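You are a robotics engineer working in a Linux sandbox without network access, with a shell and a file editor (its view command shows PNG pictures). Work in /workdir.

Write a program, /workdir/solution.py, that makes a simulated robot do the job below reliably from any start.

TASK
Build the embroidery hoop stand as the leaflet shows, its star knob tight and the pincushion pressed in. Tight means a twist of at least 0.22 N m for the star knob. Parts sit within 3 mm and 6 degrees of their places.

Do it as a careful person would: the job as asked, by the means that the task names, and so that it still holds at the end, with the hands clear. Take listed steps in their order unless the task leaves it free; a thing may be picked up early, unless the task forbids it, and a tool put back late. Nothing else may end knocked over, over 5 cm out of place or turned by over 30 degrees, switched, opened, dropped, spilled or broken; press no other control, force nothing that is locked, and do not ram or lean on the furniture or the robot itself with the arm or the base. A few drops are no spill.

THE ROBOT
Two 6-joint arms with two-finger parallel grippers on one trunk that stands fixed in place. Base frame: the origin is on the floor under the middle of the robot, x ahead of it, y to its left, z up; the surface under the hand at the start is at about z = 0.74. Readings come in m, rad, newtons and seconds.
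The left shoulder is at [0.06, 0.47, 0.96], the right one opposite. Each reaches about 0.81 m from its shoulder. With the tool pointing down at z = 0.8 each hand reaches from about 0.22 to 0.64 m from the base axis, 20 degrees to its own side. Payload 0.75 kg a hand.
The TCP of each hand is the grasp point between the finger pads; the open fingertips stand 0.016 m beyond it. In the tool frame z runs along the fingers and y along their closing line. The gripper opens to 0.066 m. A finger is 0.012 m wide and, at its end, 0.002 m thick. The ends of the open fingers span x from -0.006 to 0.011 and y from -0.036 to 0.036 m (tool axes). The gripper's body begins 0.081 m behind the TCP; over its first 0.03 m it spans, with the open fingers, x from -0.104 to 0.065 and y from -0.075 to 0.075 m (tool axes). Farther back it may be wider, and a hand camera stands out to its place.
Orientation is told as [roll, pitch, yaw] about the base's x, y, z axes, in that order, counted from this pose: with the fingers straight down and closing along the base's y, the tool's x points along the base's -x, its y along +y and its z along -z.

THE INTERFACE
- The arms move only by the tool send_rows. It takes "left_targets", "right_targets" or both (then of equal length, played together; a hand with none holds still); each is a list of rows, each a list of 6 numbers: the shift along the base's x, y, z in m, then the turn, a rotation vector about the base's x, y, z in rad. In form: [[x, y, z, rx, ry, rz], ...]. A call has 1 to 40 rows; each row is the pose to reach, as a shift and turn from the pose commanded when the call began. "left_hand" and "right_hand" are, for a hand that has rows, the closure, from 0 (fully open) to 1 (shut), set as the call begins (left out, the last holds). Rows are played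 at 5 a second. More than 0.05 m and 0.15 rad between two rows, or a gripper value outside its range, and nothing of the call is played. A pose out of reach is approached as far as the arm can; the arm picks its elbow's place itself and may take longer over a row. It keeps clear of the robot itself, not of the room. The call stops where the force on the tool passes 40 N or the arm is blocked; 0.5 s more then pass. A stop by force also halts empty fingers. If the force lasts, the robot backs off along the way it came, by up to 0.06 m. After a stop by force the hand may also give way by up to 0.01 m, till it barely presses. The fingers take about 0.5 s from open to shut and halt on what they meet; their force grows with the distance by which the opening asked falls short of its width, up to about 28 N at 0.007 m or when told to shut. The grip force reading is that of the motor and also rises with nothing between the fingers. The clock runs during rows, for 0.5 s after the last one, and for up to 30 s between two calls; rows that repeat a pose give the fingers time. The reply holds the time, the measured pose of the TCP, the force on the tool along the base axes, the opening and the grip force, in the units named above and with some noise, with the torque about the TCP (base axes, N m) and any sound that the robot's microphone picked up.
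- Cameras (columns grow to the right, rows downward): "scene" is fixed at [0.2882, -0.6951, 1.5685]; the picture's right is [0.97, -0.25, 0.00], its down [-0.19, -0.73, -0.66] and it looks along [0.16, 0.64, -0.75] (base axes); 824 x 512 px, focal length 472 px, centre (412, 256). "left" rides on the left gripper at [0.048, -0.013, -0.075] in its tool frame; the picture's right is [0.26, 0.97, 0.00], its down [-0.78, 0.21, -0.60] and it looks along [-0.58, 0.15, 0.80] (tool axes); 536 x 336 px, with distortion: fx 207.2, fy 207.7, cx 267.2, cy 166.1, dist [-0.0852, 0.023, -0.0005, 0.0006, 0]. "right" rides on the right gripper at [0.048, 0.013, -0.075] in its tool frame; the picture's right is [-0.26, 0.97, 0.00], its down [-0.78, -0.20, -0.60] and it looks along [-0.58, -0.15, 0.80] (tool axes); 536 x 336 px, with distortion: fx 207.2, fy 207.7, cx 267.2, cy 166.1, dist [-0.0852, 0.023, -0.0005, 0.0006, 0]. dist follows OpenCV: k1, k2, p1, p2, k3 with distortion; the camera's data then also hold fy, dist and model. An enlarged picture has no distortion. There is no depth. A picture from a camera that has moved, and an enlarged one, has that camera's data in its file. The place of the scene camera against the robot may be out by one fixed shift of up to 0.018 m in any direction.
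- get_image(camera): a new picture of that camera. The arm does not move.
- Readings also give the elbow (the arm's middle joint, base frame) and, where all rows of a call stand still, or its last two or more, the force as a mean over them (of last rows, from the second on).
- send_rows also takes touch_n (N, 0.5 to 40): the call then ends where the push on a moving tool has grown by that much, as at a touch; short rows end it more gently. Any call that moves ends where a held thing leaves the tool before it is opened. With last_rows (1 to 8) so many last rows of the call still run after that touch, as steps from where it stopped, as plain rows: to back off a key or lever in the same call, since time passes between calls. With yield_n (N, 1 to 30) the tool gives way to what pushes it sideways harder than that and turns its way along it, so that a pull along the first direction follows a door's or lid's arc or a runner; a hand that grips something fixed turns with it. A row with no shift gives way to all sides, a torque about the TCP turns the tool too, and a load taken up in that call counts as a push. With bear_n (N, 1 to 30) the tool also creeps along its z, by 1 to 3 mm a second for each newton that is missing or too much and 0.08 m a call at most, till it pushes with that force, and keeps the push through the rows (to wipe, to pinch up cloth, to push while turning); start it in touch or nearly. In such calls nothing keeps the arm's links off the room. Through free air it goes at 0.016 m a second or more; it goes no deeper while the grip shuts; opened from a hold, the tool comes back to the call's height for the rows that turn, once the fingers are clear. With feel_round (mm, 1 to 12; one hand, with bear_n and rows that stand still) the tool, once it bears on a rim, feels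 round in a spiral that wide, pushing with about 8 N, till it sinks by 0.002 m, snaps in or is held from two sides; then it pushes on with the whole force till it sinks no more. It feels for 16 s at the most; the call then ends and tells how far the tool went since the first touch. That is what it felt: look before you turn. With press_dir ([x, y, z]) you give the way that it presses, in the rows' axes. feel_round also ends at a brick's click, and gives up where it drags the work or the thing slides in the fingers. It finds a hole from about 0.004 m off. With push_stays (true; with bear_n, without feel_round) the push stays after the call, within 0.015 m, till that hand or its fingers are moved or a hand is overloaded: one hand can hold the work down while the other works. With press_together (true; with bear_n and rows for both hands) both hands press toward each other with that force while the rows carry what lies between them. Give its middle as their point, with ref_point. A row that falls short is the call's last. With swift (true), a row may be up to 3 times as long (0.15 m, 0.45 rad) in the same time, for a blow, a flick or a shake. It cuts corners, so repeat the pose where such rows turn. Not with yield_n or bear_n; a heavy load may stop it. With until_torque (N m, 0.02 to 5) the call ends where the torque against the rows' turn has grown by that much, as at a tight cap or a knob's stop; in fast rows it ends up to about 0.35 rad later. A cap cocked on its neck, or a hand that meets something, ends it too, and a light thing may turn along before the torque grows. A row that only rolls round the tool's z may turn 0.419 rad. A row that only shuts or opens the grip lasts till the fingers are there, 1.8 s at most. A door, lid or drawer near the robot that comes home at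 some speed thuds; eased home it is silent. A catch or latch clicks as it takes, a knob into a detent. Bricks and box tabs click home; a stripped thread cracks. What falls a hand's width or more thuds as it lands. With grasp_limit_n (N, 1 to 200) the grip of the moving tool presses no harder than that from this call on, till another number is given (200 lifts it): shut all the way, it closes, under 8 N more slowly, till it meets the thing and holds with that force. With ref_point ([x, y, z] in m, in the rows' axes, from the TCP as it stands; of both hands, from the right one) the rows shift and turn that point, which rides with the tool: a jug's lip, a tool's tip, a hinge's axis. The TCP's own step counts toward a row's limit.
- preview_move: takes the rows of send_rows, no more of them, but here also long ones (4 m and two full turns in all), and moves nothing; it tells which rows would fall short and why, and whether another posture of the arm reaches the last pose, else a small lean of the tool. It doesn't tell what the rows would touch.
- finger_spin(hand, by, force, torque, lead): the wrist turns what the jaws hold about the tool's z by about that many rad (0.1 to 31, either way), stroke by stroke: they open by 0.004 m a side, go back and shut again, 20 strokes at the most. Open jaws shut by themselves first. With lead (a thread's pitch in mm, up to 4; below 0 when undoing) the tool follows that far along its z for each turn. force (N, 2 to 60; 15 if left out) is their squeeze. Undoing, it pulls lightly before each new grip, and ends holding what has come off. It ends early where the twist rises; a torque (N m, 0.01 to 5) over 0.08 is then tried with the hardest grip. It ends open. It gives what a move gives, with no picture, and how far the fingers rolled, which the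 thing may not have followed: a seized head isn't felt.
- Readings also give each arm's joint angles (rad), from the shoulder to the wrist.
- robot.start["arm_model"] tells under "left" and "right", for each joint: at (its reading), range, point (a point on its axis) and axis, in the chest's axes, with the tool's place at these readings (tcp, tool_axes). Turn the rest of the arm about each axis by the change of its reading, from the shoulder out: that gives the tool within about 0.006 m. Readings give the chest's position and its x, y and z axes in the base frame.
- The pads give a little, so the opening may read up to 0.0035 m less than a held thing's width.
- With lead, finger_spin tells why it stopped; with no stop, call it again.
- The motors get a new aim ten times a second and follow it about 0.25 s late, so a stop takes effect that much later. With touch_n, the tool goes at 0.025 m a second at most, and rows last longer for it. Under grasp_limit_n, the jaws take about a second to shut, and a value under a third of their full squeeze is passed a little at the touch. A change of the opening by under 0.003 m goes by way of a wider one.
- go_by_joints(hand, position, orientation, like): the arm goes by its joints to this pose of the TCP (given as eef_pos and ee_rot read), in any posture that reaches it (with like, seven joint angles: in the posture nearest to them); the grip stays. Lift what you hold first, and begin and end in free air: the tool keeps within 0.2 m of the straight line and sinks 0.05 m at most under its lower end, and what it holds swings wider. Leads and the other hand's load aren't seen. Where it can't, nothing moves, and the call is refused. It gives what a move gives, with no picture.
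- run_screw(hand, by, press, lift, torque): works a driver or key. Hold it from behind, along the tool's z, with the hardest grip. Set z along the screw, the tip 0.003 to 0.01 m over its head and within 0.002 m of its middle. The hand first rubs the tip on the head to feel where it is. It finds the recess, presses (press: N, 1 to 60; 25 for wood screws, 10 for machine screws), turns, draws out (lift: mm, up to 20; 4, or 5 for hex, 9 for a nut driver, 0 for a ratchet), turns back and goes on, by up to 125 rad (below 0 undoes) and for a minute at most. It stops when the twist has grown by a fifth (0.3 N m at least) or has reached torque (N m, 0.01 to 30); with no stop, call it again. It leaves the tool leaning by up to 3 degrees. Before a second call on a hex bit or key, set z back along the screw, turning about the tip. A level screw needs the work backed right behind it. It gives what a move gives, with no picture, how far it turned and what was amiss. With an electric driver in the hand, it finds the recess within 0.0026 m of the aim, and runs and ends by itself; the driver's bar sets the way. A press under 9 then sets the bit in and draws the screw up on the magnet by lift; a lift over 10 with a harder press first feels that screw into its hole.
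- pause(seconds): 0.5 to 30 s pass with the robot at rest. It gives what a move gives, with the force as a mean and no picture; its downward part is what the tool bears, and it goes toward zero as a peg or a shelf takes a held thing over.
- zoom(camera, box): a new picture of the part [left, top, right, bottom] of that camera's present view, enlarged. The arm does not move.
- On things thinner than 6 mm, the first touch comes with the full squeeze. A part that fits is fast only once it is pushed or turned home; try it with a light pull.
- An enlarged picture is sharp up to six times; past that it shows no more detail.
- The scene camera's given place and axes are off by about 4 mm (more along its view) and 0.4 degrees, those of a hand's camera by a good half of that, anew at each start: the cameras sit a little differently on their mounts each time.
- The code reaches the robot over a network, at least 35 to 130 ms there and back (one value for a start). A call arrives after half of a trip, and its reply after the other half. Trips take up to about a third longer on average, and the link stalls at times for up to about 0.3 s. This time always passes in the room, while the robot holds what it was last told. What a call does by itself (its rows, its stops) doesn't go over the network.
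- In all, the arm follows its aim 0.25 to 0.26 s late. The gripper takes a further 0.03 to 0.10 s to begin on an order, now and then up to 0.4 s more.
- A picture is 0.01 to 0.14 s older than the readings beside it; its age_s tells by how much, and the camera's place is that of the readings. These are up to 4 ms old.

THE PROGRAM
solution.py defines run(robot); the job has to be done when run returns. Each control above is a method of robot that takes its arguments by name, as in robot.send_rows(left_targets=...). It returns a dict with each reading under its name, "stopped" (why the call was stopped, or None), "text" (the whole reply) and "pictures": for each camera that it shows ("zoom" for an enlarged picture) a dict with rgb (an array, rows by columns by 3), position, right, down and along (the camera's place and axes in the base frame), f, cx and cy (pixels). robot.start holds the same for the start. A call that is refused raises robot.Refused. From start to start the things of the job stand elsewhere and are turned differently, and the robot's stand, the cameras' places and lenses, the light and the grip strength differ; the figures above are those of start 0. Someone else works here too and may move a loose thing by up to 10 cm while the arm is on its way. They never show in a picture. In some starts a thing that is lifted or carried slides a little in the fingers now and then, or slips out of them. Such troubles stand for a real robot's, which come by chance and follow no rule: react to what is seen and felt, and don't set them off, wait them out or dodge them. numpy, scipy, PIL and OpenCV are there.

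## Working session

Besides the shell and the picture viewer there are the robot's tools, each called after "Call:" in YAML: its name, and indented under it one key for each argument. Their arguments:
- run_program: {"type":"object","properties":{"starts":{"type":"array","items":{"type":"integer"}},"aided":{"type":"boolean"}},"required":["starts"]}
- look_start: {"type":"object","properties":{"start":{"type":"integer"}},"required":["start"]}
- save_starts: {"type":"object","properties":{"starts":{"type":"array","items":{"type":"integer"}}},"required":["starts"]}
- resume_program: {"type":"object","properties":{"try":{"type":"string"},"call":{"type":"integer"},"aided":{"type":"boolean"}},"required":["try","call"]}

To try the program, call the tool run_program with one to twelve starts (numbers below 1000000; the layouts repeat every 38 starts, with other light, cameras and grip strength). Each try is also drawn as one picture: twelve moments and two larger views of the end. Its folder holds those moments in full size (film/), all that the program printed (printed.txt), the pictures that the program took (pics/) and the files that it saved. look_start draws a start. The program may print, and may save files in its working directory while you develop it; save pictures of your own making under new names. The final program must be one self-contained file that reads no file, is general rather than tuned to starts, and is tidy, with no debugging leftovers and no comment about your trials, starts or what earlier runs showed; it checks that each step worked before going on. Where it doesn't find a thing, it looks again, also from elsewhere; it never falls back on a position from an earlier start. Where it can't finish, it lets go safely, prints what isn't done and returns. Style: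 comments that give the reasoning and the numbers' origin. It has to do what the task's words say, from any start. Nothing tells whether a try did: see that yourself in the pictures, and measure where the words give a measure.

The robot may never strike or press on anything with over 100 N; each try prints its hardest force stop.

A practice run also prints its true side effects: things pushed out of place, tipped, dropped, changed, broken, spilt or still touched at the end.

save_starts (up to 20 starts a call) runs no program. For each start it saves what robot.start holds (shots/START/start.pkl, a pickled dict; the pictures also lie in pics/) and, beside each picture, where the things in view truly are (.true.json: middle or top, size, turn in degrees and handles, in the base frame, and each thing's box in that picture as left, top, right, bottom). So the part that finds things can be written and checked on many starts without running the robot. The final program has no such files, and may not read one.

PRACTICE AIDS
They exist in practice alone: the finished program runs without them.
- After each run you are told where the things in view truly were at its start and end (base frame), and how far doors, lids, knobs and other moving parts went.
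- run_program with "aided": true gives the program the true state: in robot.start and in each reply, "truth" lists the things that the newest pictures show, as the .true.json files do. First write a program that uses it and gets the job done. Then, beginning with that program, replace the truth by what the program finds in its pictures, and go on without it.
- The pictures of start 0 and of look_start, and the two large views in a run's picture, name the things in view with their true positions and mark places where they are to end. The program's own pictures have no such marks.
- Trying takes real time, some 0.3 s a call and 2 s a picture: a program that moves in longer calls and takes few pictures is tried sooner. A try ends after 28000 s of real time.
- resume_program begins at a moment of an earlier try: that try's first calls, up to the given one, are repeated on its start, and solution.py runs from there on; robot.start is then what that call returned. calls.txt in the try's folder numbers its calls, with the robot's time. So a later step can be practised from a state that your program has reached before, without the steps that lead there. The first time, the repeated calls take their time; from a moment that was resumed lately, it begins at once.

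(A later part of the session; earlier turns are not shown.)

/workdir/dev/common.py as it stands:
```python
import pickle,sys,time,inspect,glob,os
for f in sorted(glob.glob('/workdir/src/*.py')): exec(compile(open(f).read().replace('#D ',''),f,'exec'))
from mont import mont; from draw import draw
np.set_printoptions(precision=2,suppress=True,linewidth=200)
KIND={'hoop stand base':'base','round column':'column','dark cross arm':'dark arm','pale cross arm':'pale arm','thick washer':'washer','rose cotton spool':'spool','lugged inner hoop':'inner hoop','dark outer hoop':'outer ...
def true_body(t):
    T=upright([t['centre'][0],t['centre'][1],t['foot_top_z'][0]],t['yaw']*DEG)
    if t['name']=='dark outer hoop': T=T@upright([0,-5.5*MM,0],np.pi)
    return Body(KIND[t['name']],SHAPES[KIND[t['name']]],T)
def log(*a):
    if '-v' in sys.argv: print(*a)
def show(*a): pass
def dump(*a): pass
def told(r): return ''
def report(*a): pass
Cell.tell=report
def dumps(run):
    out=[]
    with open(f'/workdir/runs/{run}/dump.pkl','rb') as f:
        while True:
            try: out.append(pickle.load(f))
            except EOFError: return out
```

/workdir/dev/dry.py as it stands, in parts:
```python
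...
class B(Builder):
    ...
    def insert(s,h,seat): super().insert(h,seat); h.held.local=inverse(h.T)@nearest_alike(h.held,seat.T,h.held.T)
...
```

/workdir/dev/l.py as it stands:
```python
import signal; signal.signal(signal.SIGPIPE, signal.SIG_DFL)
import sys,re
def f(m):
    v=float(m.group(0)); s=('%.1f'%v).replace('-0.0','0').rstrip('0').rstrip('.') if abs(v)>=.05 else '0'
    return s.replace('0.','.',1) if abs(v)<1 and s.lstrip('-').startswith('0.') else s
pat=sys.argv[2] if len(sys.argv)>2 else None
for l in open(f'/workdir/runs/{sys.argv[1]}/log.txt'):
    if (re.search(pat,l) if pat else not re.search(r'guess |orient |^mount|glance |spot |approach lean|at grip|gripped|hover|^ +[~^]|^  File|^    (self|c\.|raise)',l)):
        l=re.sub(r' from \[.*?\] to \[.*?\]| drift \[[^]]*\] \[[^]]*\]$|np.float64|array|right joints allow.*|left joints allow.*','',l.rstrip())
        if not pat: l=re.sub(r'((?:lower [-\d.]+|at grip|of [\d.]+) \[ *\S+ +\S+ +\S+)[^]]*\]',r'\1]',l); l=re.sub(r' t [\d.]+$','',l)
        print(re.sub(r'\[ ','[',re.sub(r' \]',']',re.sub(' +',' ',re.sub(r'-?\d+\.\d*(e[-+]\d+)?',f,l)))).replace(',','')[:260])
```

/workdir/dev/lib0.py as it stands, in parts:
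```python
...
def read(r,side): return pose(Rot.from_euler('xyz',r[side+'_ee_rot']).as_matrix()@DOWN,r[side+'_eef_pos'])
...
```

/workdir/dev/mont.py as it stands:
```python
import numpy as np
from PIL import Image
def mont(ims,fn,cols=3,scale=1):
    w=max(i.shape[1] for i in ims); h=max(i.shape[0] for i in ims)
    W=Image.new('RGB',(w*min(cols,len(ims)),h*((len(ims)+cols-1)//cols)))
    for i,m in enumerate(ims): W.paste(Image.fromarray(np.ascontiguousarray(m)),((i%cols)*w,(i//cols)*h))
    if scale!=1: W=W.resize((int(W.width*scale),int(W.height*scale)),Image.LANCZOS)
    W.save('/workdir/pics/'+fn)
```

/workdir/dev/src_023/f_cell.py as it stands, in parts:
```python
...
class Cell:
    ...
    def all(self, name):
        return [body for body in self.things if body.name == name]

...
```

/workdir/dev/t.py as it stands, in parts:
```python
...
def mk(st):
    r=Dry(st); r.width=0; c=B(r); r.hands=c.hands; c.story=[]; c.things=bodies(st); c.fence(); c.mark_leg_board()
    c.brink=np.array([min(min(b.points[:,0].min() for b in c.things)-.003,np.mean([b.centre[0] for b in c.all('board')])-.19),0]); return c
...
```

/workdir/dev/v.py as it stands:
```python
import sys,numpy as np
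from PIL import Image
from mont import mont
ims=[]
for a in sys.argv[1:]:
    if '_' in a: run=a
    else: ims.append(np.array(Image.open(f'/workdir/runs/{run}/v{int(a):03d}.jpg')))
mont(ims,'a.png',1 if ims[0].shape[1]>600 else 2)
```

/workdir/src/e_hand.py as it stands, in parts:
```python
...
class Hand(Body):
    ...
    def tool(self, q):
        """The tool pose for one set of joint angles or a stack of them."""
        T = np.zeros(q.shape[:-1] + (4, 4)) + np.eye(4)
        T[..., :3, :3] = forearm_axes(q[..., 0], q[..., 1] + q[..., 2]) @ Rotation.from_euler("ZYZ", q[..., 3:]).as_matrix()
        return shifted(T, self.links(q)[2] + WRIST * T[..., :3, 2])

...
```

```bash
cd /workdir; python dev/v.py 024_start14 98 99; cat > /tmp/a.py <<'E'
import sys; sys.path.insert(0,'/workdir/dev')
from t import *
D=dumps('024_start14')
b=mk(14)
H={h.name:h for h in b.hands}
on=False
for x in D:
    if x[0]=='truth':
        on=1560<x[2]<1580
        if on: print('truth',x[1],x[2],[(n[:12],np.round(np.array(c)*1000,1).tolist(),y,t) for n,c,y,t in x[3] if 'er hoop' in n])
    if x[0]=='sent' and on:
        h=H[x[1]]; print(x[1],'cmd',x[2],'q',x[3],'at',h.tool(x[3])[:3,3]*1000,x[5],x[8])
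E
OMP_NUM_THREADS=1 python /tmp/a.py
```

```text
truth 798 1562.8 [('lugged inner', [437.0, 63.0, 892.0], -21.0, 0), ('dark outer h', [437.0, 69.0, 924.0], -19.0, 0)]
truth 799 1562.8 [('lugged inner', [437.0, 63.0, 892.0], -21.0, 0), ('dark outer h', [437.0, 69.0, 924.0], -19.0, 0)]
right cmd [0.98 0.91 0.73 0.22 1.22 2.28] q [0.98 0.93 0.74 0.22 1.22 2.28] at [356.79  45.67 922.1 ] [4.3, 5.3, -0.3] {}
truth 801 1566.0 [('lugged inner', [437.0, 63.0, 892.0], -21.0, 0), ('dark outer h', [437.0, 69.0, 910.0], -18.0, 0)]
truth 802 1566.0 [('lugged inner', [437.0, 63.0, 892.0], -21.0, 0), ('dark outer h', [437.0, 69.0, 910.0], -18.0, 0)]
right cmd [0.98 0.92 0.73 0.22 1.21 2.28] q [0.98 0.95 0.74 0.21 1.21 2.28] at [358.09  45.36 912.69] [0.4, 0.4, -1.0] {}
truth 804 1569.6 [('lugged inner', [438.0, 63.0, 893.0], -21.0, 0), ('dark outer h', [439.0, 68.0, 900.0], -18.0, 1)]
truth 805 1569.6 [('lugged inner', [438.0, 63.0, 893.0], -21.0, 0), ('dark outer h', [439.0, 68.0, 900.0], -18.0, 1)]
right cmd [0.98 0.93 0.73 0.21 1.21 2.28] q [0.98 0.95 0.74 0.21 1.21 2.28] at [357.4   45.58 912.8 ] [1.5, 2.2, 0.8] {'right_hand': 0.7106060606060607}
right cmd [0.98 0.92 0.67 0.21 1.28 2.3 ] q [0.98 0.94 0.69 0.21 1.27 2.3 ] at [357.59  44.88 932.6 ] [5.9, 8.6, -0.6] {}
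truth 808 1573.6 [('lugged inner', [443.0, 63.0, 909.0], -22.0, 3), ('dark outer h', [445.0, 68.0, 916.0], -19.0, 3)]
truth 809 1573.6 [('lugged inner', [443.0, 63.0, 909.0], -22.0, 3), ('dark outer h', [445.0, 68.0, 916.0], -19.0, 3)]
truth 810 1573.6 [('lugged inner', [443.0, 63.0, 909.0], -22.0, 3), ('dark outer h', [444.0, 68.0, 916.0], -19.0, 3)]
truth 811 1573.6 [('lugged inner', [443.0, 63.0, 909.0], -22.0, 3), ('dark outer h', [444.0, 68.0, 916.0], -19.0, 3)]
right cmd [0.98 0.92 0.54 0.2  1.4  2.34] q [0.98 0.94 0.56 0.2  1.4  2.34] at [357.48  44.36 971.19] [0.7, 1.0, -0.2] {}
truth 813 1579.0 [('lugged inner', [443.0, 62.0, 947.0], -22.0, 3), ('dark outer h', [444.0, 67.0, 954.0], -19.0, 3)]
truth 814 1579.0 [('lugged inner', [443.0, 62.0, 947.0], -22.0, 3), ('dark outer h', [444.0, 67.0, 954.0], -19.0, 3)]
left cmd [-0.19  0.69  1.1  -0.97  1.46  1.83] q [-0.19  0.71  1.11 -0.97  1.46  1.83] at [ 504.39  218.1  1004.5 ] [-0.4, -0.4, -0.9] {'left_hand': 0.0}
right cmd [0.98 0.92 0.55 0.2  1.4  2.34] q [0.98 0.94 0.57 0.2  1.4  2.34] at [357.71  43.7  968.9 ] [8.5, 10.9, 2.2] {'right_hand': 0.5}
right cmd [ 1.44  0.9   0.64 -0.57  1.48  1.48] q [ 1.45  0.92  0.65 -0.56  1.48  1.48] at [234.49  73.36 975.3 ] [-1.7, -9.6, -4.3] {'right_hand': 0.0}
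```

View /workdir/pics/a.png

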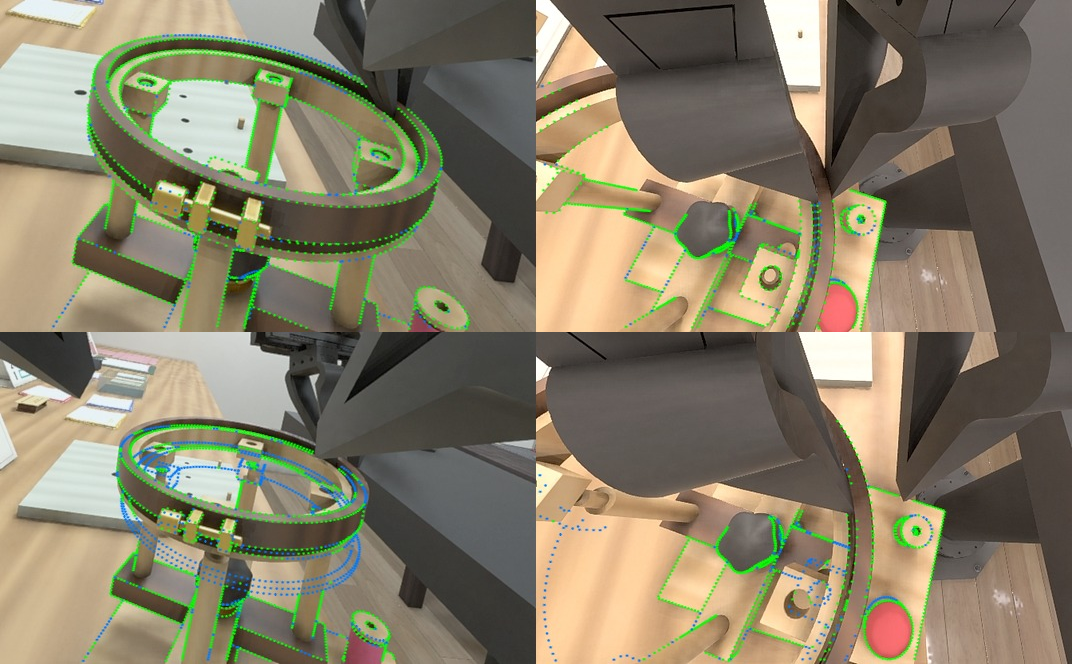

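```bash
cd /workdir; for d in runs/023_start* runs/024_start*; do r=$(basename $d); python dev/l.py $r . | awk '/== carry outer hoop.*gates/{p=1} p' | grep "== carry\|gripped\|peck\|sink\|watch" | cut -c1-70 | tr '\n' '|' | sed "s/^/$r /; s/ sup[^|]*|/|/g; s/ F [^|]*|/|/g" ; echo; done | grep . | cut -c1-620
```

```text
023_start0 == carry outer hoop cost 1.4 right tilt 20 gates call 602 t 1247.7| gripped 5.4 of 6.2 [.8 -.6 1.2 -.1 .1 .1] t 1266.2|v87 watch WIDE off [-5 .4 24.8 -.7 -.5 -.6]|v88 watch off [-.6 -1.6 17.6 -.4 .2 .9]| peck 14 [-.1 -1.5 11.8]|v89 watch off [-.8 -1.3 5.5 -1 1.3 -2.4]|v90 watch WIDE off [-.2 -.7 0 .5 -.1 .2]|
023_start17 == carry outer hoop cost 1 right tilt 20 gates call 512 t 1050.2| gripped 5.1 of 6.2 [.8 0 1.4 -.1 0 -.2] t 1063.2|v80 watch WIDE off [-.7 .6 27.6 .4 .1 -.5]|v81 watch off [0 -1 18.3 -.3 .1 -.1]| peck 14 [-1.4 -.3 7.7]|v82 watch off [-.9 -.6 7.4 -.8 1 .2]|v83 watch WIDE off [-.8 -.1 .1 .4 -.2 .6]|
023_start6 == carry outer hoop cost 1.6 right tilt 30 gates call 654 t 1363.7| gripped 5.3 of 6.2 [1.4 1.8 1.4 .6 -.5 .1] t 1382|v90 watch WIDE off [-2.4 -.8 25.8 .5 .4 1.8]|v91 watch off [.1 -.7 19.6 .3 .1 0]| peck 14 [-1.2 -1.9 10.4]|v92 watch off [-.8 -1 11.2 .3 .8 -.2]|v93 watch WIDE off [-.5 -.9 -.1 -.1 .2 -.4]|
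024_start10 == carry outer hoop cost .7 right tilt 0 gates call 675 t 1278.1| gripped 5.5 of 6.2 [-.2 -.2 .6 -.4 .6 -.3] t 1292.7|v86 watch WIDE off [-2.5 2 26.9 -.5 .1 -.4]|v87 watch off [-1.7 2.1 18.4 -.1 .3 -.1]| peck 14 [.6 .2 5.9]|v88 watch off [-.5 -.1 5.8 -1.1 .3 .5]|v89 watch WIDE off [-.9 -.2 .3 .4 -.2 -.7]|
024_start14 == carry outer hoop cost 1.3 right tilt 20 gates call 785 t 1529| gripped 5.1 of 6.2 [-.3 -.2 -.7 -.1 0 -.1] t 1546.8|v96 watch WIDE off [-1.3 0 30.1 -.3 .2 -.9]|v97 watch off [-1.1 -.6 16.1 -.3 .3 -.1]| peck 14 [.2 -1.1 6.5]|v98 watch off [-.9 -.7 6 -.6 .1 0]|v99 watch WIDE off [4 -3.2 16.9 1.3 1.3 -1.3]|v100 watch WIDE off [3.5 -2.2 16.2 2.5 2.1 -1.3]|v101 watch WIDE off [0 -2.1 16.4 27.3 -1.3 -2.7]|
024_start15 == carry outer hoop cost 1 right tilt 20 gates call 635 t 1243.4| gripped 4.5 of 6.2 [1.1 1.2 1.6 .6 -.3 .2] t 1258.9|v91== carry outer hoop cost 1.1 right tilt 20 gates call 682 t 1341.8| gripped 5 of 6.2 [1 .8 1.5 .3 -.7 -.3] t 1363.7|v93 watch WIDE off [-3 .5 25.9 -.4 .1 2.3]|v94 watch off [-.6 -.6 17.2 -.1 .3 0]| peck 14 [-.8 0 11.5]|v95 watch off [-.1 .8 10.8 .1 .7 0]|v96 watch WIDE off [-.2 1 .1 -.1 .3 0]|
024_start4 == carry outer hoop cost .6 right tilt 0 gates call 595 t 1090.6| gripped 5.3 of 6.2 [.8 -.3 2.9 0 -.4 .1] t 1111.6|v82 watch WIDE off [1.6 -.3 24.5 -.1 .2 .2]|v83 watch off [-.4 -.1 18.5 -.3 -.2 0]| peck 14 [-.6 -.7 8.4]|v84 watch off [-.9 -.3 8.4 -.8 .5 .1]|v85 watch WIDE off [-1 -.4 .1 .3 .1 .1]|
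024_start8 == carry outer hoop cost 1.7 right tilt 30 gates call 572 t 1077.5| gripped 5.3 of 6.2 [.3 1 .9 .5 -.4 -.4] t 1091.3|v79 watch WIDE off [-4.9 2.7 30.2 .2 .3 1.2]|v80 watch off [-1.7 -1.5 16.5 -.2 .2 .1]| peck 14 [-.8 -1.8 8.1]|v81 watch off [-.8 -1 7.7 -.4 .5 -.3]|v82 watch WIDE off [.6 -.3 0 .1 0 -.2]|
024_start9 == carry outer hoop cost .6 right tilt 0 gates call 666 t 1240.7|v94== carry outer hoop cost .6 right tilt 0 gates call 697 t 1309.4| gripped 5.3 of 6.2 [1.2 .2 .8 .1 -.8 -.1] t 1324.8|v96 watch WIDE off [-1.2 .2 26.9 -.3 -.1 .8]|v97 watch off [-.8 -1 17.8 -.2 .2 0]| peck 14 [-.6 .1 6.5]|v98 watch off [-.4 .2 7.1 -.6 1 0]|v99 watch WIDE off [-.3 0 .1 .1 .1 0]|
```

```bash
cd /workdir; python dev/l.py 024_start7 . | grep -v "orient\|guess" | awk '/== carry dark arm/{p=1} p' | cut -c1-200 | head -75
```

```text
== carry dark arm cost 5.2 left tilt 20 call 63 t 137.2
v2 glance dark arm [66 158 66 158] drift [.2 -.1 -.8 0 .1 0] moved [-.3 .2 0 0 0 0]
 approach lean .5 after 0
 at grip [1.2 -.1 .7 .4 0 0] open 42
 gripped 31.2 of 32 [1.1 -.3 .9 .4 0 -.2] t 154.1
 TOLD 
TROUBLE the dark arm has slipped out of the fingers t 158.9
 look_for dark arm [.4 .1 .9] .1 5 (([379.9 141.4 756.2]) (.8) (173.8))
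 look_for dark arm [.4 .1 .8] .1 5 (([380 142 755.6]) (.8) (173.5))
v4slide [-.1 0 0 0 0 0] cost 8.1 reach [.6 .7] ['dark arm']
== turn over dark arm left 0 call 110 t 242.7
v5 glance dark arm [76.1 128.2 76.1 128.2] drift [.4 -.1 -.1 -.1 -.1 0] moved [-1 .2 .1 .5 .3 -.2]
 approach lean .1 after 0
 at grip [.4 -.3 .7 0 0 -.1] open 54
 gripped 31 of 32 [.4 -1.3 .7 -.3 -.1 0] t 260
v6 face ((.8) (199.7)) ((.8) (237.8)) [.6 .4 .4 -.4 -.4 .3] [2.2 2.3 2.5 .7 .6 .6]
 at grip [-1.3 .6 -2.4 -.6 -.3 .2]
 gripped 30.9 of 32 [-1.3 .5 -.7 -.3 -.3 .3] t 286.3
slide [-.1 0 0 0 0 0] cost 4.1 reach [.6 .7] []
== drag .5 left tilt 20 call 128 t 294.4
v7 glance base [80.6 202.7 80.6 202.7] drift [0 -.4 -.8 0 -.3 0] moved [0 .9 0 0 .1 -.1]
 approach lean .1 after 0
 at grip [1.4 -1 2.8 -.2 -.4 .1] open 40
 gripped 17.5 of 18 [.7 -.3 2.6 0 -.2 .2] t 316.9
 dragged [11.9 9.7 0 0 0 1.5] [4 .6 -.2]
 dragged [4.1 3.2 0 0 0 1.9] [2.6 .9 .1]
 dragged [.2 -.4 0 0 0 1.4] [-.8 7 -.1]
v8 glance base [79.6 187.7 79.6 187.7] drift [.2 -.4 -1.2 .1 -.4 0] moved [-.5 0 0 0 0 .5]
== carry spool cost .2 right tilt 10 gates call 142 t 329.4
 spot 1.7 [0 .2 .1]
v9 watch WIDE off [-73 -333.6 -24 0 0 0] sup [0 0 .7 .8] slid .3
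TROUBLE the spool is not seen where it should be t 345.4
 look_for base [.4 0 .8] .2 5 (([435.6 32.3 786.5]) (.9) (0))
v10== carry spool cost .2 right tilt 10 gates call 169 t 385.5
 spot 1.7 [0 .2 .1]
v11 watch WIDE off [-72.6 -333.8 -24 0 0 0] sup [0 0 .7 .8] slid .4
TROUBLE the spool is not seen where it should be t 403.2
 look_for base [.4 0 .8] .2 5 (([435.6 32.4 786.5]) (.9) (.1))
v12== carry spool cost .2 right tilt 10 gates call 195 t 443.5
 spot 1.7 [0 .2 .1]
v13 watch WIDE off [-72.7 -333.9 -24 0 0 0] sup [0 0 .7 .8] slid .3
TROUBLE the spool is not seen where it should be t 461.2
 look_for base [.4 0 .8] .2 5 (([435.5 32.1 786.7]) (.8) (.1))
v14== carry spool cost .2 right tilt 10 gates call 221 t 501.2
 spot 1.7 [0 .2 .1]
v15 watch WIDE off [-72.9 -333.8 -24 0 0 0] sup [0 0 .7 .8] slid .1
TROUBLE the spool is not seen where it should be t 519.2
 look_for base [.4 0 .8] .2 5 (([435.6 32.4 786.5]) (.9) (.1))
v16== carry spool cost .2 right tilt 10 gates call 247 t 559.2
 spot 1.7 [0 .2 .1]
v17 watch WIDE off [-72.6 -334 -24 0 0 0] sup [0 0 .7 .8] slid .4
TROUBLE the spool is not seen where it should be t 577
 look_for base [.4 0 .8] .2 5 (([435.6 32.2 786.7]) (.9) (0))
v18== carry spool cost .2 right tilt 10 gates call 273 t 617.4
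 spot 1.7 [0 .2 .1]
v19 watch WIDE off [-72.7 -333.8 -24 0 0 0] sup [0 0 .7 .8] slid .3
TROUBLE the spool is not seen where it should be t 635
 look_for base [.4 0 .8] .2 5 (([435.6 32.2 786.6]) (.9) (.1))
v20== carry spool cost .2 right tilt 10 gates call 299 t 675.1
 spot 1.7 [0 .2 .1]
v21 watch WIDE off [-72.8 -334.1 -24 0 0 0] sup [0 0 .7 .8] slid .3
TROUBLE the spool is not seen where it should be t 692.9
 look_for base [.4 0 .8] .2 5 (([435.5 32.2 786.6]) (.9) (.1))
v22== carry spool cost .2 right tilt 10 gates call 325 t 732.8
 spot 1.7 [0 .2 .1]
v23 watch WIDE off [-72.8 -334.1 -24 0 0 0] sup [0 0 .7 .8] slid .4
TROUBLE the spool is not seen where it should be t 750.4
 look_for base [.4 0 .8] .2 5 (([435.6 32.3 786.6]) (.9) (.1))
v24== carry spool cost .2 right tilt 10 gates call 351 t 790.4
 spot 1.7 [0 .2 .1]
v25 watch WIDE off [-72.4 -333.9 -24 0 0 0] sup [0 0 .7 .8] slid .5
TROUBLE the spool is not seen where it should be t 808.4
 look_for base [.4 0 .8] .2 5 (([435.6 32.3 786.6]) (.9) (.1))
v26== carry spool cost .2 right tilt 10 gates call 377 t 848.4
 spot 1.7 [0 .2 .1]
```

```bash
cd /workdir; cat > /tmp/a.py <<'E'
import sys,re; sys.path.insert(0,'/workdir/dev')
from common import *
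for st in (4,8,9,10,14,15):
    D=[x for x in dumps(f'024_start{st}') if x[0]=='truth']
    L=open(f'/workdir/runs/024_start{st}/log.txt').read()
    ev=[(float(m.group(2)),m.group(1)[:12]) for m in re.finditer(r'== (?:carry )?(.*?) .* t ([\d.]+)',L)]
    out=[];last=None
    for x in D:
        Y={n:y for n,c,y,t in x[3]}; Z={n:c[2] for n,c,y,t in x[3]}
        if not all(k in Y for k in ('hoop stand base','dark cross arm')) or abs(Z['dark cross arm']-.807)>.002: continue
        w=lambda a:int((a+45)%90-45)
        cur=(w(Y['dark cross arm']-Y['hoop stand base']), w(Y['pale cross arm']-Y['hoop stand base']) if abs(Z.get('pale cross arm',0)-.807)<.002 else None,[e for t,e in ev if t<=x[2]][-1])
        if cur!=last: out.append('%d %s %s/%s'%(x[2],cur[2],cur[0],cur[1])); last=cur
    print(st,' | '.join(out))
E
OMP_NUM_THREADS=1 python /tmp/a.py; for s in 4 8 9 10 14 15 16; do echo "-- $s"; python dev/l.py 024_start$s . | grep -B4 -A4 "slipped" | grep -v "approach\|TOLD $" | cut -c1-150; done
```

```text
4 352 pale 0/None | 391 pale 3/None | 401 washer 3/3 | 439 knob 3/3 | 482 tighten 3/3 | 536 tighten 2/2 | 574 tighten 2/3 | 688 tighten 2/2 | 793 leg 0/-1 | 871 leg -1/-1 | 877 leg -2/-1 | 908 leg -3/-1 | 914 leg -1/-1 | 958 inner -1/-1 | 1090 outer -1/-1
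8 373 pale 0/None | 420 pale 0/0 | 423 washer 0/0 | 475 knob 0/0 | 520 tighten 0/0 | 808 tighten 0/-1 | 833 leg -2/-3 | 883 leg -1/-3 | 890 leg -1/-2 | 936 leg -1/-3 | 986 leg -1/-2 | 1022 leg -3/-2 | 1033 inner -2/-2 | 1077 outer -2/-2
9 467 pale 1/None | 511 pale 0/None | 599 pale 1/None | 631 pale -1/None | 647 washer -1/-1 | 696 knob -1/-1 | 731 tighten -1/-1 | 1046 leg -2/-4 | 1080 leg -2/-3 | 1111 leg -4/-3 | 1117 leg -3/-3 | 1148 leg -2/-3 | 1198 inner -2/-4 | 1234 inner -2/-3 | 1240 outer -2/-3
10 587 pale 0/None | 629 washer 0/0 | 669 knob 0/0 | 711 tighten 0/0 | 972 tighten 1/1 | 1011 tighten 0/0 | 1033 leg -1/-2 | 1124 leg -2/-2 | 1180 leg -1/-2 | 1233 inner -1/-2 | 1278 outer -1/-2 | 1321 outer -3/-2
14 755 shove 0/None | 857 pale 0/None | 903 pale -3/None | 913 washer -3/-3 | 961 knob -3/-3 | 1013 tighten -3/-3 | 1287 tighten -3/-4 | 1317 leg -3/-4 | 1400 leg -4/-4 | 1406 leg -3/-4 | 1433 leg -2/-3 | 1479 leg -2/-4 | 1486 inner -2/-4 | 1529 outer -2/-4 | 1573 outer -2/-3
15 388 pale 0/None | 432 pale 1/None | 446 washer 1/1 | 489 knob 1/1 | 539 tighten 1/1 | 788 tighten 0/0 | 828 tighten 0/-1 | 858 leg -2/-4 | 910 leg -2/-3 | 968 leg -2/-4 | 998 leg -2/-3 | 1060 inner -2/-3 | 1112 inner -2/-4 | 1144 inner -2/-3 | 1182 inner -3/-3 | 1208 outer -3/-3
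-- 4
 at grip [.9 -1.2 2 .1 .3 .2] open 29
 gripped 5.4 of 7 [.7 -2 1.7 -.2 .3 .3] t 973.6
TROUBLE the inner hoop has slipped out of the fingers t 975.8
 orient left .8 72 [1.4 .8 0 -.4 .2 .1] [1.5 1.6 1.4 .4 .4 .4]
 orient left .8 54 [.1 .7 -2.4 -.7 .1 .1] [1.6 1.4 1.6 .4 .4 .4]
 orient left .7 266 [.5 .6 -.5 0 .2 .1] [1.3 1.4 1.4 .4 .4 .4]
 orient left .8 68 [.4 -1.5 .8 .2 -.1 -.2] [1.4 1.4 1.3 .4 .4 .4]
-- 8
-- 9
-- 10
-- 14
-- 15
 at grip [1 1.2 1.5 .6 -.3 .2] open 28
 gripped 4.5 of 6.2 [1.1 1.2 1.6 .6 -.3 .2] t 1258.9
TROUBLE the outer hoop has slipped out of the fingers t 1267.2
 orient right .8 58 [.3 -.4 -.1 0 0 -.2] [1.6 1.6 1.3 .4 .4 .4]
 orient right .8 133 [-1.2 .2 -.9 .1 -.1 -.3] [1.5 1.4 1.3 .4 .4 .4]
 orient right .7 206 [.5 1 1.6 -.1 .3 -.2] [1.4 1.4 1.4 .4 .4 .4]
 orient right .7 292 [.6 1.2 -1.5 .1 .3 -.2] [1.5 1.4 1.3 .4 .4 .4]
-- 16
 at grip [-.9 1.4 1.6 -1.4 2.6 2.4] open 59
 gripped 36.7 of 37 [-2 3.3 3 -2.3 4.4 5] t 389.7
TROUBLE the knob has slipped out of the fingers t 395.9
 orient right .7 388 [.4 0 .9 .2 -.1 .2] [1.2 1.2 1.2 .4 .4 .4]
 orient right .7 438 [.7 .1 -.2 0 .1 .1] [1.2 1.2 1.2 .4 .4 .3]
 orient right .8 329 [.9 .5 .2 0 0 .1] [1.2 1.2 1.2 .3 .4 .3]
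 orient right .7 204 [0 -.5 -.4 .1 .1 0] [1.2 1.2 1.2 .4 .4 .4]
--
 at grip [.3 -.9 2.2 -.1 .2 .1] open 49
 gripped 26.9 of 27.2 [.3 -.9 2.4 -.1 .2 .1] t 516.5
TROUBLE the washer has slipped out of the fingers t 518.6
 orient right .7 322 [-.6 -1 -.1 0 -.2 0] [1.2 1.2 1.3 .4 .4 .3]
 orient left .7 251 [-.3 .9 -.5 -.2 -.1 -.1] [1.4 1.3 1.3 .4 .4 .4]
 orient left .8 165 [-.8 -.7 1.7 -.3 -.5 0] [1.4 1.4 1.3 .4 .4 .4]
 orient left .7 435 [.5 .9 .5 -.1 .4 -.2] [1.4 1.4 1.6 .4 .4 .4]
```

```bash
cd /workdir; cat src/h_find.py
```

```text
# ---------------------------------------------------------------- finding things

AREA = grid(np.linspace(0.22, 0.76, 12), np.linspace(-0.6, 0.6, 25), [TABLE_Z + 0.02])  # what the hands can reach
# The kit, the easiest to find first.
KIT = ["board", "board", "base", "outer hoop", "inner hoop", "pincushion", "spool", "dark arm", "knob", "column",
       "leg", "leg", "leg", "leg", "pale arm", "washer"]
# Views of the work area for each hand: x, y towards its own side, bearing towards the
# middle, tilt, distance. They work every joint, so that the arm's errors can be told apart.
SURVEY = [(0.39, 0.27, -25, -30, 0.32), (0.49, 0.06, -85, -15, 0.28), (0.36, 0.12, -15, 15, 0.30),
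          (0.32, 0.17, 10, 10, 0.31), (0.31, 0.21, 45, 15, 0.34), (0.52, 0.04, 40, 20, 0.33),
          (0.45, 0.42, 100, 0, 0.31), (0.48, 0.48, 100, 5, 0.30)]
# A guess's merit: chance agreement stays under the first, a thing in plain view gets over the second.
DOUBTFUL, SURE = 0.42, 0.64


class Finder(Cell):
    """Finds the kit on the table, and finds things again that have moved."""

    def __init__(self, robot):
        super().__init__(robot)
        self.casts, self.brink, self.holes = {}, None, []

    def tiles(self):
        """The work area in enlarged pictures from the fixed camera, at about 1.6 pixels a millimetre."""
        lens = self.robot.start["pictures"]["scene"]
        whole = View(lens, self.scene)
        uv, depth = whole.project(AREA)
        uv = uv[whole.holds(uv)]
        span = whole.size / np.clip(1600 * np.median(depth) / lens["f"], 1, 6)
        low, high = np.maximum(uv.min(0) - 8, 0), np.minimum(uv.max(0) + 8, whole.size) - span
        counts = np.ceil(np.maximum(high - low, 0) / (0.95 * span)).astype(int) + 1
        views = []
        for corner in grid(*map(np.linspace, low, high, counts)).clip(0, whole.size - span):
            if ((uv > corner) & (uv < corner + span)).all(1).any():
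                box = [int(v) for v in (*corner, *(corner + span))]
                views.append(View(self.robot.zoom(camera="scene", box=box)["pictures"]["zoom"], self.scene))
        return views

    def sighting(self, hand, T):
        self.travel(hand, T, **hand.jaws(OPEN))
        return self.snap(hand.camera), hand.q

    def survey(self, hand):
        """Views of the work area by one hand, each with the joints' readings."""
        side = np.sign(hand.shoulder[1])
        tools = [hand.viewing(np.array([x, side * y, TABLE_Z]), -side * bearing * DEG, tilt * DEG, distance)
                 for x, y, bearing, tilt, distance in SURVEY]
        sightings = [self.sighting(hand, tool) for tool in tools]
        self.retire(hand)
        self.seat_camera(hand, [view for view, _ in sightings])
        for view, q in sightings:
            hand.stand_at(q)
            self.keep(view)
        hand.note(hand.reply)
        return sightings

    def seat_camera(self, hand, views):
        """Find how the hand's camera sits on its mount, from the fingertips in its pictures."""
        search(views[:3], hand.tips, hand.camera, spread(2.5, 0.2), hand.pieces, (2, 1, 0.5))
        fit = Fit(views, hand.tips, {hand.camera: spread(2.5, 0.1)}, hand.pieces, (1.5, 0.8, 0.5), {hand.camera: hand.told_mount})
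        #D log('mount', twist_between(hand.told_mount, hand.camera.local) / spread(1, 1), np.array(fit.support(*hand.tips)))

    def orient(self, hand, view, q, least=0.45, surprise=6.0):
        """Find where a kept picture was taken from by the known things in it, and learn the arm's errors from that."""
        marks, stance, doubt = self.standing(), view.camera.parent, hand.uncertainty(q)
        stance.local = expected = hand.truly(q, hand.errors)
        search([view], marks, stance, doubt, marks, (12, 6, 6, 3, 3, 1.5))
        fit = Fit([view], marks, {stance: 3 * doubt}, marks)
        share, visible = fit.support(*marks)
        #D log('   orient', hand.name, '%.2f %d' % (share, visible), twist_between(expected, stance.T) / spread(1, 1), doubt / spread(1, 1))
        good = share > least and visible > 40 and (np.abs(twist_between(expected, stance.T)) < surprise * doubt).all()
        if good:
            hand.learn(q, stance.T, fit.covariance(stance))
        return good

    def calibrate(self, hand, sightings):
        """Learn an arm's errors from its survey. Gives the views that agree on them."""

        def agreeing(first):
            """Clear matches are taken first; what they teach narrows the search in the other pictures."""
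            hand.errors, hand.doubt, views = np.zeros(22), np.eye(22), []
            for least in (0.65, 0.45):
                views += [view for view, q in sightings[first:] + sightings[:first]
                          if view not in views and self.orient(hand, view, q, least, 3.2)]
            return views

        counts = {}
        for first in (0, 3, 6, 1, 4):  # one false match early on misleads the rest: then begin elsewhere
            views = agreeing(first)
            counts[first] = len(views)
            if len(views) >= len(sightings) - 1:
                break
        else:
            views = agreeing(max(counts, key=counts.get))
        #D log('calibrated', hand.name, counts, 'rms', np.sqrt(np.mean([(twist_between(hand.truly(q, hand.errors), v.camera.parent.T) / spread(1, 1)) ** 2 for v, q in sightings if v in views], 0)))
        hand.note(hand.reply)
        return views

    def freedom(self, body, shift=3):
        """The spread of a loose thing's pose: one that lies flat can only slide."""
        yaw = shift * MM / body.shape.radius / DEG
        return lying(shift, yaw) if tilt_of(body.T) < 0.5 * DEG else spread(shift, yaw)

    def settle(self, body):
        """Lay a thing that is within 2.5 mm of lying flat exactly on what is under it, or into its hole."""
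        x, y, z = body.T[:3, 3]
        tenon = TENONS.get(body.name, 0) * MM
        floor = TABLE_Z + max([0] + [SLABS[slab.name] * MM - tenon for slab in self.standing(body)
                                     if slab.name in SLABS and slab.distance([(x, y, TABLE_Z + 8 * MM)])[0] < 0])
        if body.name in SLABS or max(abs(z - floor) - tenon / 4, tilt_of(body.T) * body.shape.radius) < 2.5 * MM:
            body.local = upright((x, y, floor), yaw_of(body.T))

    def examine(self, body, views, evidence, sigma=None):
        """Fit a guess to the eight best views. Gives its merit, from its edges and its paint."""
        worth = [view.holds(view.project(body.points)[0]).mean() * view.f / length(view.eye - body.centre)
                 for view in views]
        views = [views[i] for i in np.argsort(worth)[-8:] if worth[i] > 0]
        doubt = spread(2.5, 2.5 * MM / body.shape.radius / DEG) if sigma is None else sigma
        seen = [body] + [Body(part.name, part.shape, inverse(self.astray[0].T) @ part.T, body) for part in self.astray[1:]]
        blockers = self.things + seen
        search(views, seen, body, self.freedom(body) if sigma is None else sigma, blockers, (4, 2.5, 1.5, 0.8))
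        if body.name in ("inner hoop", "outer hoop", "knob"):
            Fit(views, seen, {body: doubt}, blockers, (2.5, 1.5))
            evidence.spin(body)
        share, visible = Fit(views, seen, {body: doubt}, blockers, (2.5, 1.5, 1, 0.6)).support(*seen)
        paint = evidence.painted(body.shape, body.T[:3, :3], body.T[:3, 3])[0]
        #D log('      guess', body.name, '%.3f %.2f %d paint %.2f' % (getattr(body, 'merit', 0), share, visible, paint), body.centre / MM, 'tilt %.0f' % (tilt_of(body.T) / DEG))
        return share * visible / (visible + 14) * min(paint / 0.2, 1) + 0.2 * paint

    def recognise(self, name, views, evidence, sigma=None):
        """The named thing at the best of the evidence's guesses, if the pictures bear it out."""
        guesses = evidence.guesses(name, 6 if name in (*SLABS, "knob") else 3)
        if name not in SLABS:  # the cells tell a small thing's place better than its lean
            at = guesses[0].centre * [1, 1, 0]
            at[2] = evidence.floor[evidence.index(at) // evidence.size[2]]
            guesses.append(Body(name, SHAPES[name], pose(swing(guesses[0].T[:3, 2], EZ) @ guesses[0].T[:3, :3], at)))
        if STEEPEST.get(name) == 180:  # and which way up it is least of all
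            flip = pose(turn(EX * np.pi), 2 * SHAPES[name].sketch[2][0, :32].mean(0) * EZ)
            guesses += [Body(name, body.shape, body.T @ flip) for body in guesses[:2]]
        homes = [board.T @ pose(at=np.array([k * x, k * y, SLABS["board"] - TENONS[name]]) * MM)
                 for board in self.all("board") for k in (1, -1) for x, y in HOMES.get(name, ())]
        guesses += [Body(name, SHAPES[name], T) for T in homes
                    if evidence.painted(SHAPES[name], T[:3, :3], T[:3, 3])[0] > 0.15
                    and all(length(T[:3, 3] - body.T[:3, 3]) > 10 * MM for body in self.things)]
        guesses += [Body(name, body.shape, body.T) for body in self.astray[:1]]
        for body in guesses:
            body.merit = self.examine(body, views, evidence, sigma)
        best = max(guesses, key=lambda body: body.merit)
        return best if best.merit > DOUBTFUL else None

    def adjust(self, views, reaches=(2.5, 1.2, 0.6)):
        """Fit all loose things and all cameras to each other."""
        things = self.standing()
        free = {view.camera.parent or view.camera: spread(3, 0.4) for view in views}
        free |= {body: self.freedom(body) for body in things if body.parent is None}
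        return Fit(views, things, free, things, reaches)

    def find_slabs(self, tiles):
        """The boards and the base, whose known sizes also tell the fixed camera's true height."""
        evidence = Evidence(tiles, self.casts, AREA.min(0), AREA.max(0), cell=5 * MM)
        for name in KIT[:3]:
            body = self.recognise(name, tiles, evidence, spread(10, 0.5, 2))
            if body:
                self.things.append(body)
                sight = body.centre - self.scene.T[:3, 3]
                evidence.explain(Body(name, body.shape, shifted(body.T, sight * (TABLE_Z - body.T[2, 3]) / sight[2])))
        if not self.things:
            raise Lost("the kit is not in the fixed camera's view")
        self.scene.local = shifted(self.scene.T, EZ * np.median([TABLE_Z - body.T[2, 3] for body in self.things]))
        for body in self.things:
            self.settle(body)
        self.adjust(tiles, (6, 3, 1.5, 0.8))

    def gather(self, views, low, high, cell=3 * MM):
        """The evidence of the views for anything that is not yet known."""
        evidence = Evidence(views, self.casts, low, high, cell)
        for body in self.standing():
            evidence.explain(body)
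        return evidence

    def find_parts(self, views):
        evidence = self.gather(views, AREA.min(0), AREA.max(0))
        self.brink = evidence.brink()
        for name in self.missing():
            body = self.recognise(name, views, evidence)
            if body:
                self.settle(body)
                self.things.append(body)
                evidence.explain(body)

    def missing(self):
        return [name for i, name in enumerate(KIT) if KIT[:i].count(name) >= len(self.all(name))]

    def fence(self):
        """Keep the hands off the leaflet's easel, which leans back by 36 degrees just beyond the boards."""
        foot = max(body.points[:, 0].max() for body in self.things if body.name in SLABS) / MM + 25
        corners = [(foot + x, y, z) for x, z in ((0, 0), (195, 270), (400, 0)) for y in (-600, 600)]
        self.no_go = [Body("easel", Shape(50).hull(corners, "black").done(), pose(at=TABLE_Z * EZ))]

    def mark_leg_board(self):
        """The board in which the legs stand also has two pegs, on the same side."""
        feet = np.array([leg.T[:3, 3] for leg in self.all("leg")])
        homes = np.c_[HOMES["leg"], [SLABS["board"] - TENONS["leg"]] * 4] * MM

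        def misfit(board, yaw):
            return np.median(length(carry(board.T @ upright(0, yaw), homes)[:, None] - feet).min(1))

        board, yaw = min(itertools.product(self.all("board"), (0, np.pi)), key=lambda guess: misfit(*guess))
        board.local = board.T @ upright(0, yaw)
        self.things += [Body("peg", SHAPES["peg"], pose(at=np.r_[at, 0] * MM), board) for at in PEGS]
        self.holes = [(board, home / MM) for home in homes]

    def take_stock(self):
        for hand in self.hands:
            self.unblock_scene(hand, AREA)
        tiles = [self.keep(view) for view in self.tiles()]
        self.find_slabs(tiles)
        self.fence()
        surveys = {hand: self.survey(hand) for hand in self.hands}

        def aligned():
            return tiles + [view for hand in self.hands for view in self.calibrate(hand, surveys[hand])]

        # The things tell where the cameras were, and the cameras where the things are: go to and fro.
        views = aligned()
        self.adjust(views)
        self.find_parts(views)
        for _ in range(2):
            self.adjust(views)
            views = aligned()
        #D report(self, views)
        for body in list(self.things):
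            self.settle(body)
            if body.merit < SURE or tilt_of(body.T) > 15 * DEG:
                self.things.remove(body)
                self.things.append(self.locate(body.name, body.centre))
        for name in self.missing():
            self.things.append(self.locate(name))
        self.fence()
        self.mark_leg_board()

    def look_round(self, centre, radius):
        """Views of a part of the table from several sides, by the empty hands and the fixed camera."""
        points = centre + grid([-radius, 0, radius], [-radius, 0, radius], [0])
        views, ways = [], [unit(self.scene.T[:3, 3] - centre)]
        for hand in sorted(self.hands, key=lambda hand: -length(hand.shoulder - centre)):
            tools = np.array([hand.viewing(centre, bearing * DEG, tilt * DEG, np.clip(2 * radius, 0.25, 0.33))
                              for bearing in range(0, 360, 20) for tilt in (-20, 0, 15, 30)])
            cost = hand.strain(tools) + np.where(self.clearance(tools, gripper_skin(66), self.standing()) > 15 * MM, 0, np.inf)
            sides = unit((tools @ hand.camera.local)[:, :3, 3] - centre)
            nearer = length(hand.shoulder - centre) <= length(self.other(hand).shoulder - centre)
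            for _ in range(5 - len(ways) if nearer or self.other(hand).held else 1):
                if hand.held is None and cost.min() < np.inf:
                    best = np.argmin(0.1 * cost + (sides @ np.array(ways).T).max(1))
                    ways.append(sides[best])
                    cost[sides @ sides[best] > 0.98] = np.inf
                    wide, q = self.sighting(hand, tools[best])
                    if self.orient(hand, self.keep(wide), q):
                        views.append(self.keep(self.snap(hand.camera, points)))
                        views[-1].camera = wide.camera
            self.unblock_scene(hand, points)
        return views + [self.keep(self.snap(self.scene, points))]

    def look_for(self, name, place, radius):
        centre = np.maximum(place, [-1, -1, TABLE_Z + 0.02])
        views, half = self.look_round(centre, radius), np.array([radius, radius, 0.04])
        body = self.recognise(name, views, self.gather(views, centre - half, centre + half, min(radius / 25, 3 * MM)))
        #D log('  look_for', name, centre, radius, len(views), body and (body.centre / MM, body.merit, tilt_of(body.T) / DEG)); show(Fit(views, [body] * bool(body), {}, self.things, (0.6,)), views, '')
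        return body

    def locate(self, name, near=None):
        """Look for a thing where it was, then round about (it may be moved by 0.1 m), then all over the table."""
        close, finds = SHAPES[name].radius + 30 * MM, []
        looks = [(place, 0.2) for place in grid([0.36, 0.6], [-0.13, -0.42, 0.15, 0.42], [TABLE_Z])]
        if near is not None:
            looks.sort(key=lambda look: length(look[0] - near))
            looks = [(near, close), (near * [1, 1, 0], close + 0.12)] + looks
        for place, radius in looks:
            body = self.look_for(name, place, radius)
            if body and (radius > close or length(body.centre - place) > 25 * MM):
                body = self.look_for(name, body.centre, close)
            if body is None:
                continue
            # A thing that shows poorly is taken once a wider look has turned up nothing better.
            if body.merit > (DOUBTFUL + SURE) / 2 or any(length(body.centre - find) < 4 * MM for find in finds):
                self.settle(body)
                return body
            finds.append(body.centre)
        raise Lost(f"the {name} is nowhere to be seen")

    def find_again(self, body):
        self.astray, before = self.family(body), body.centre
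        self.things = [other for other in self.things if other not in self.astray]
        try:
            found = self.locate(body.name, before)
        finally:
            self.things, self.astray = self.things + self.astray, []
        carrier, body.parent, body.local = body.parent, None, found.T
        if length(body.centre - before) < 4 * MM:  # it was there all along, and only shows poorly
            body.plain *= 0.85
            body.attach(carrier)
```

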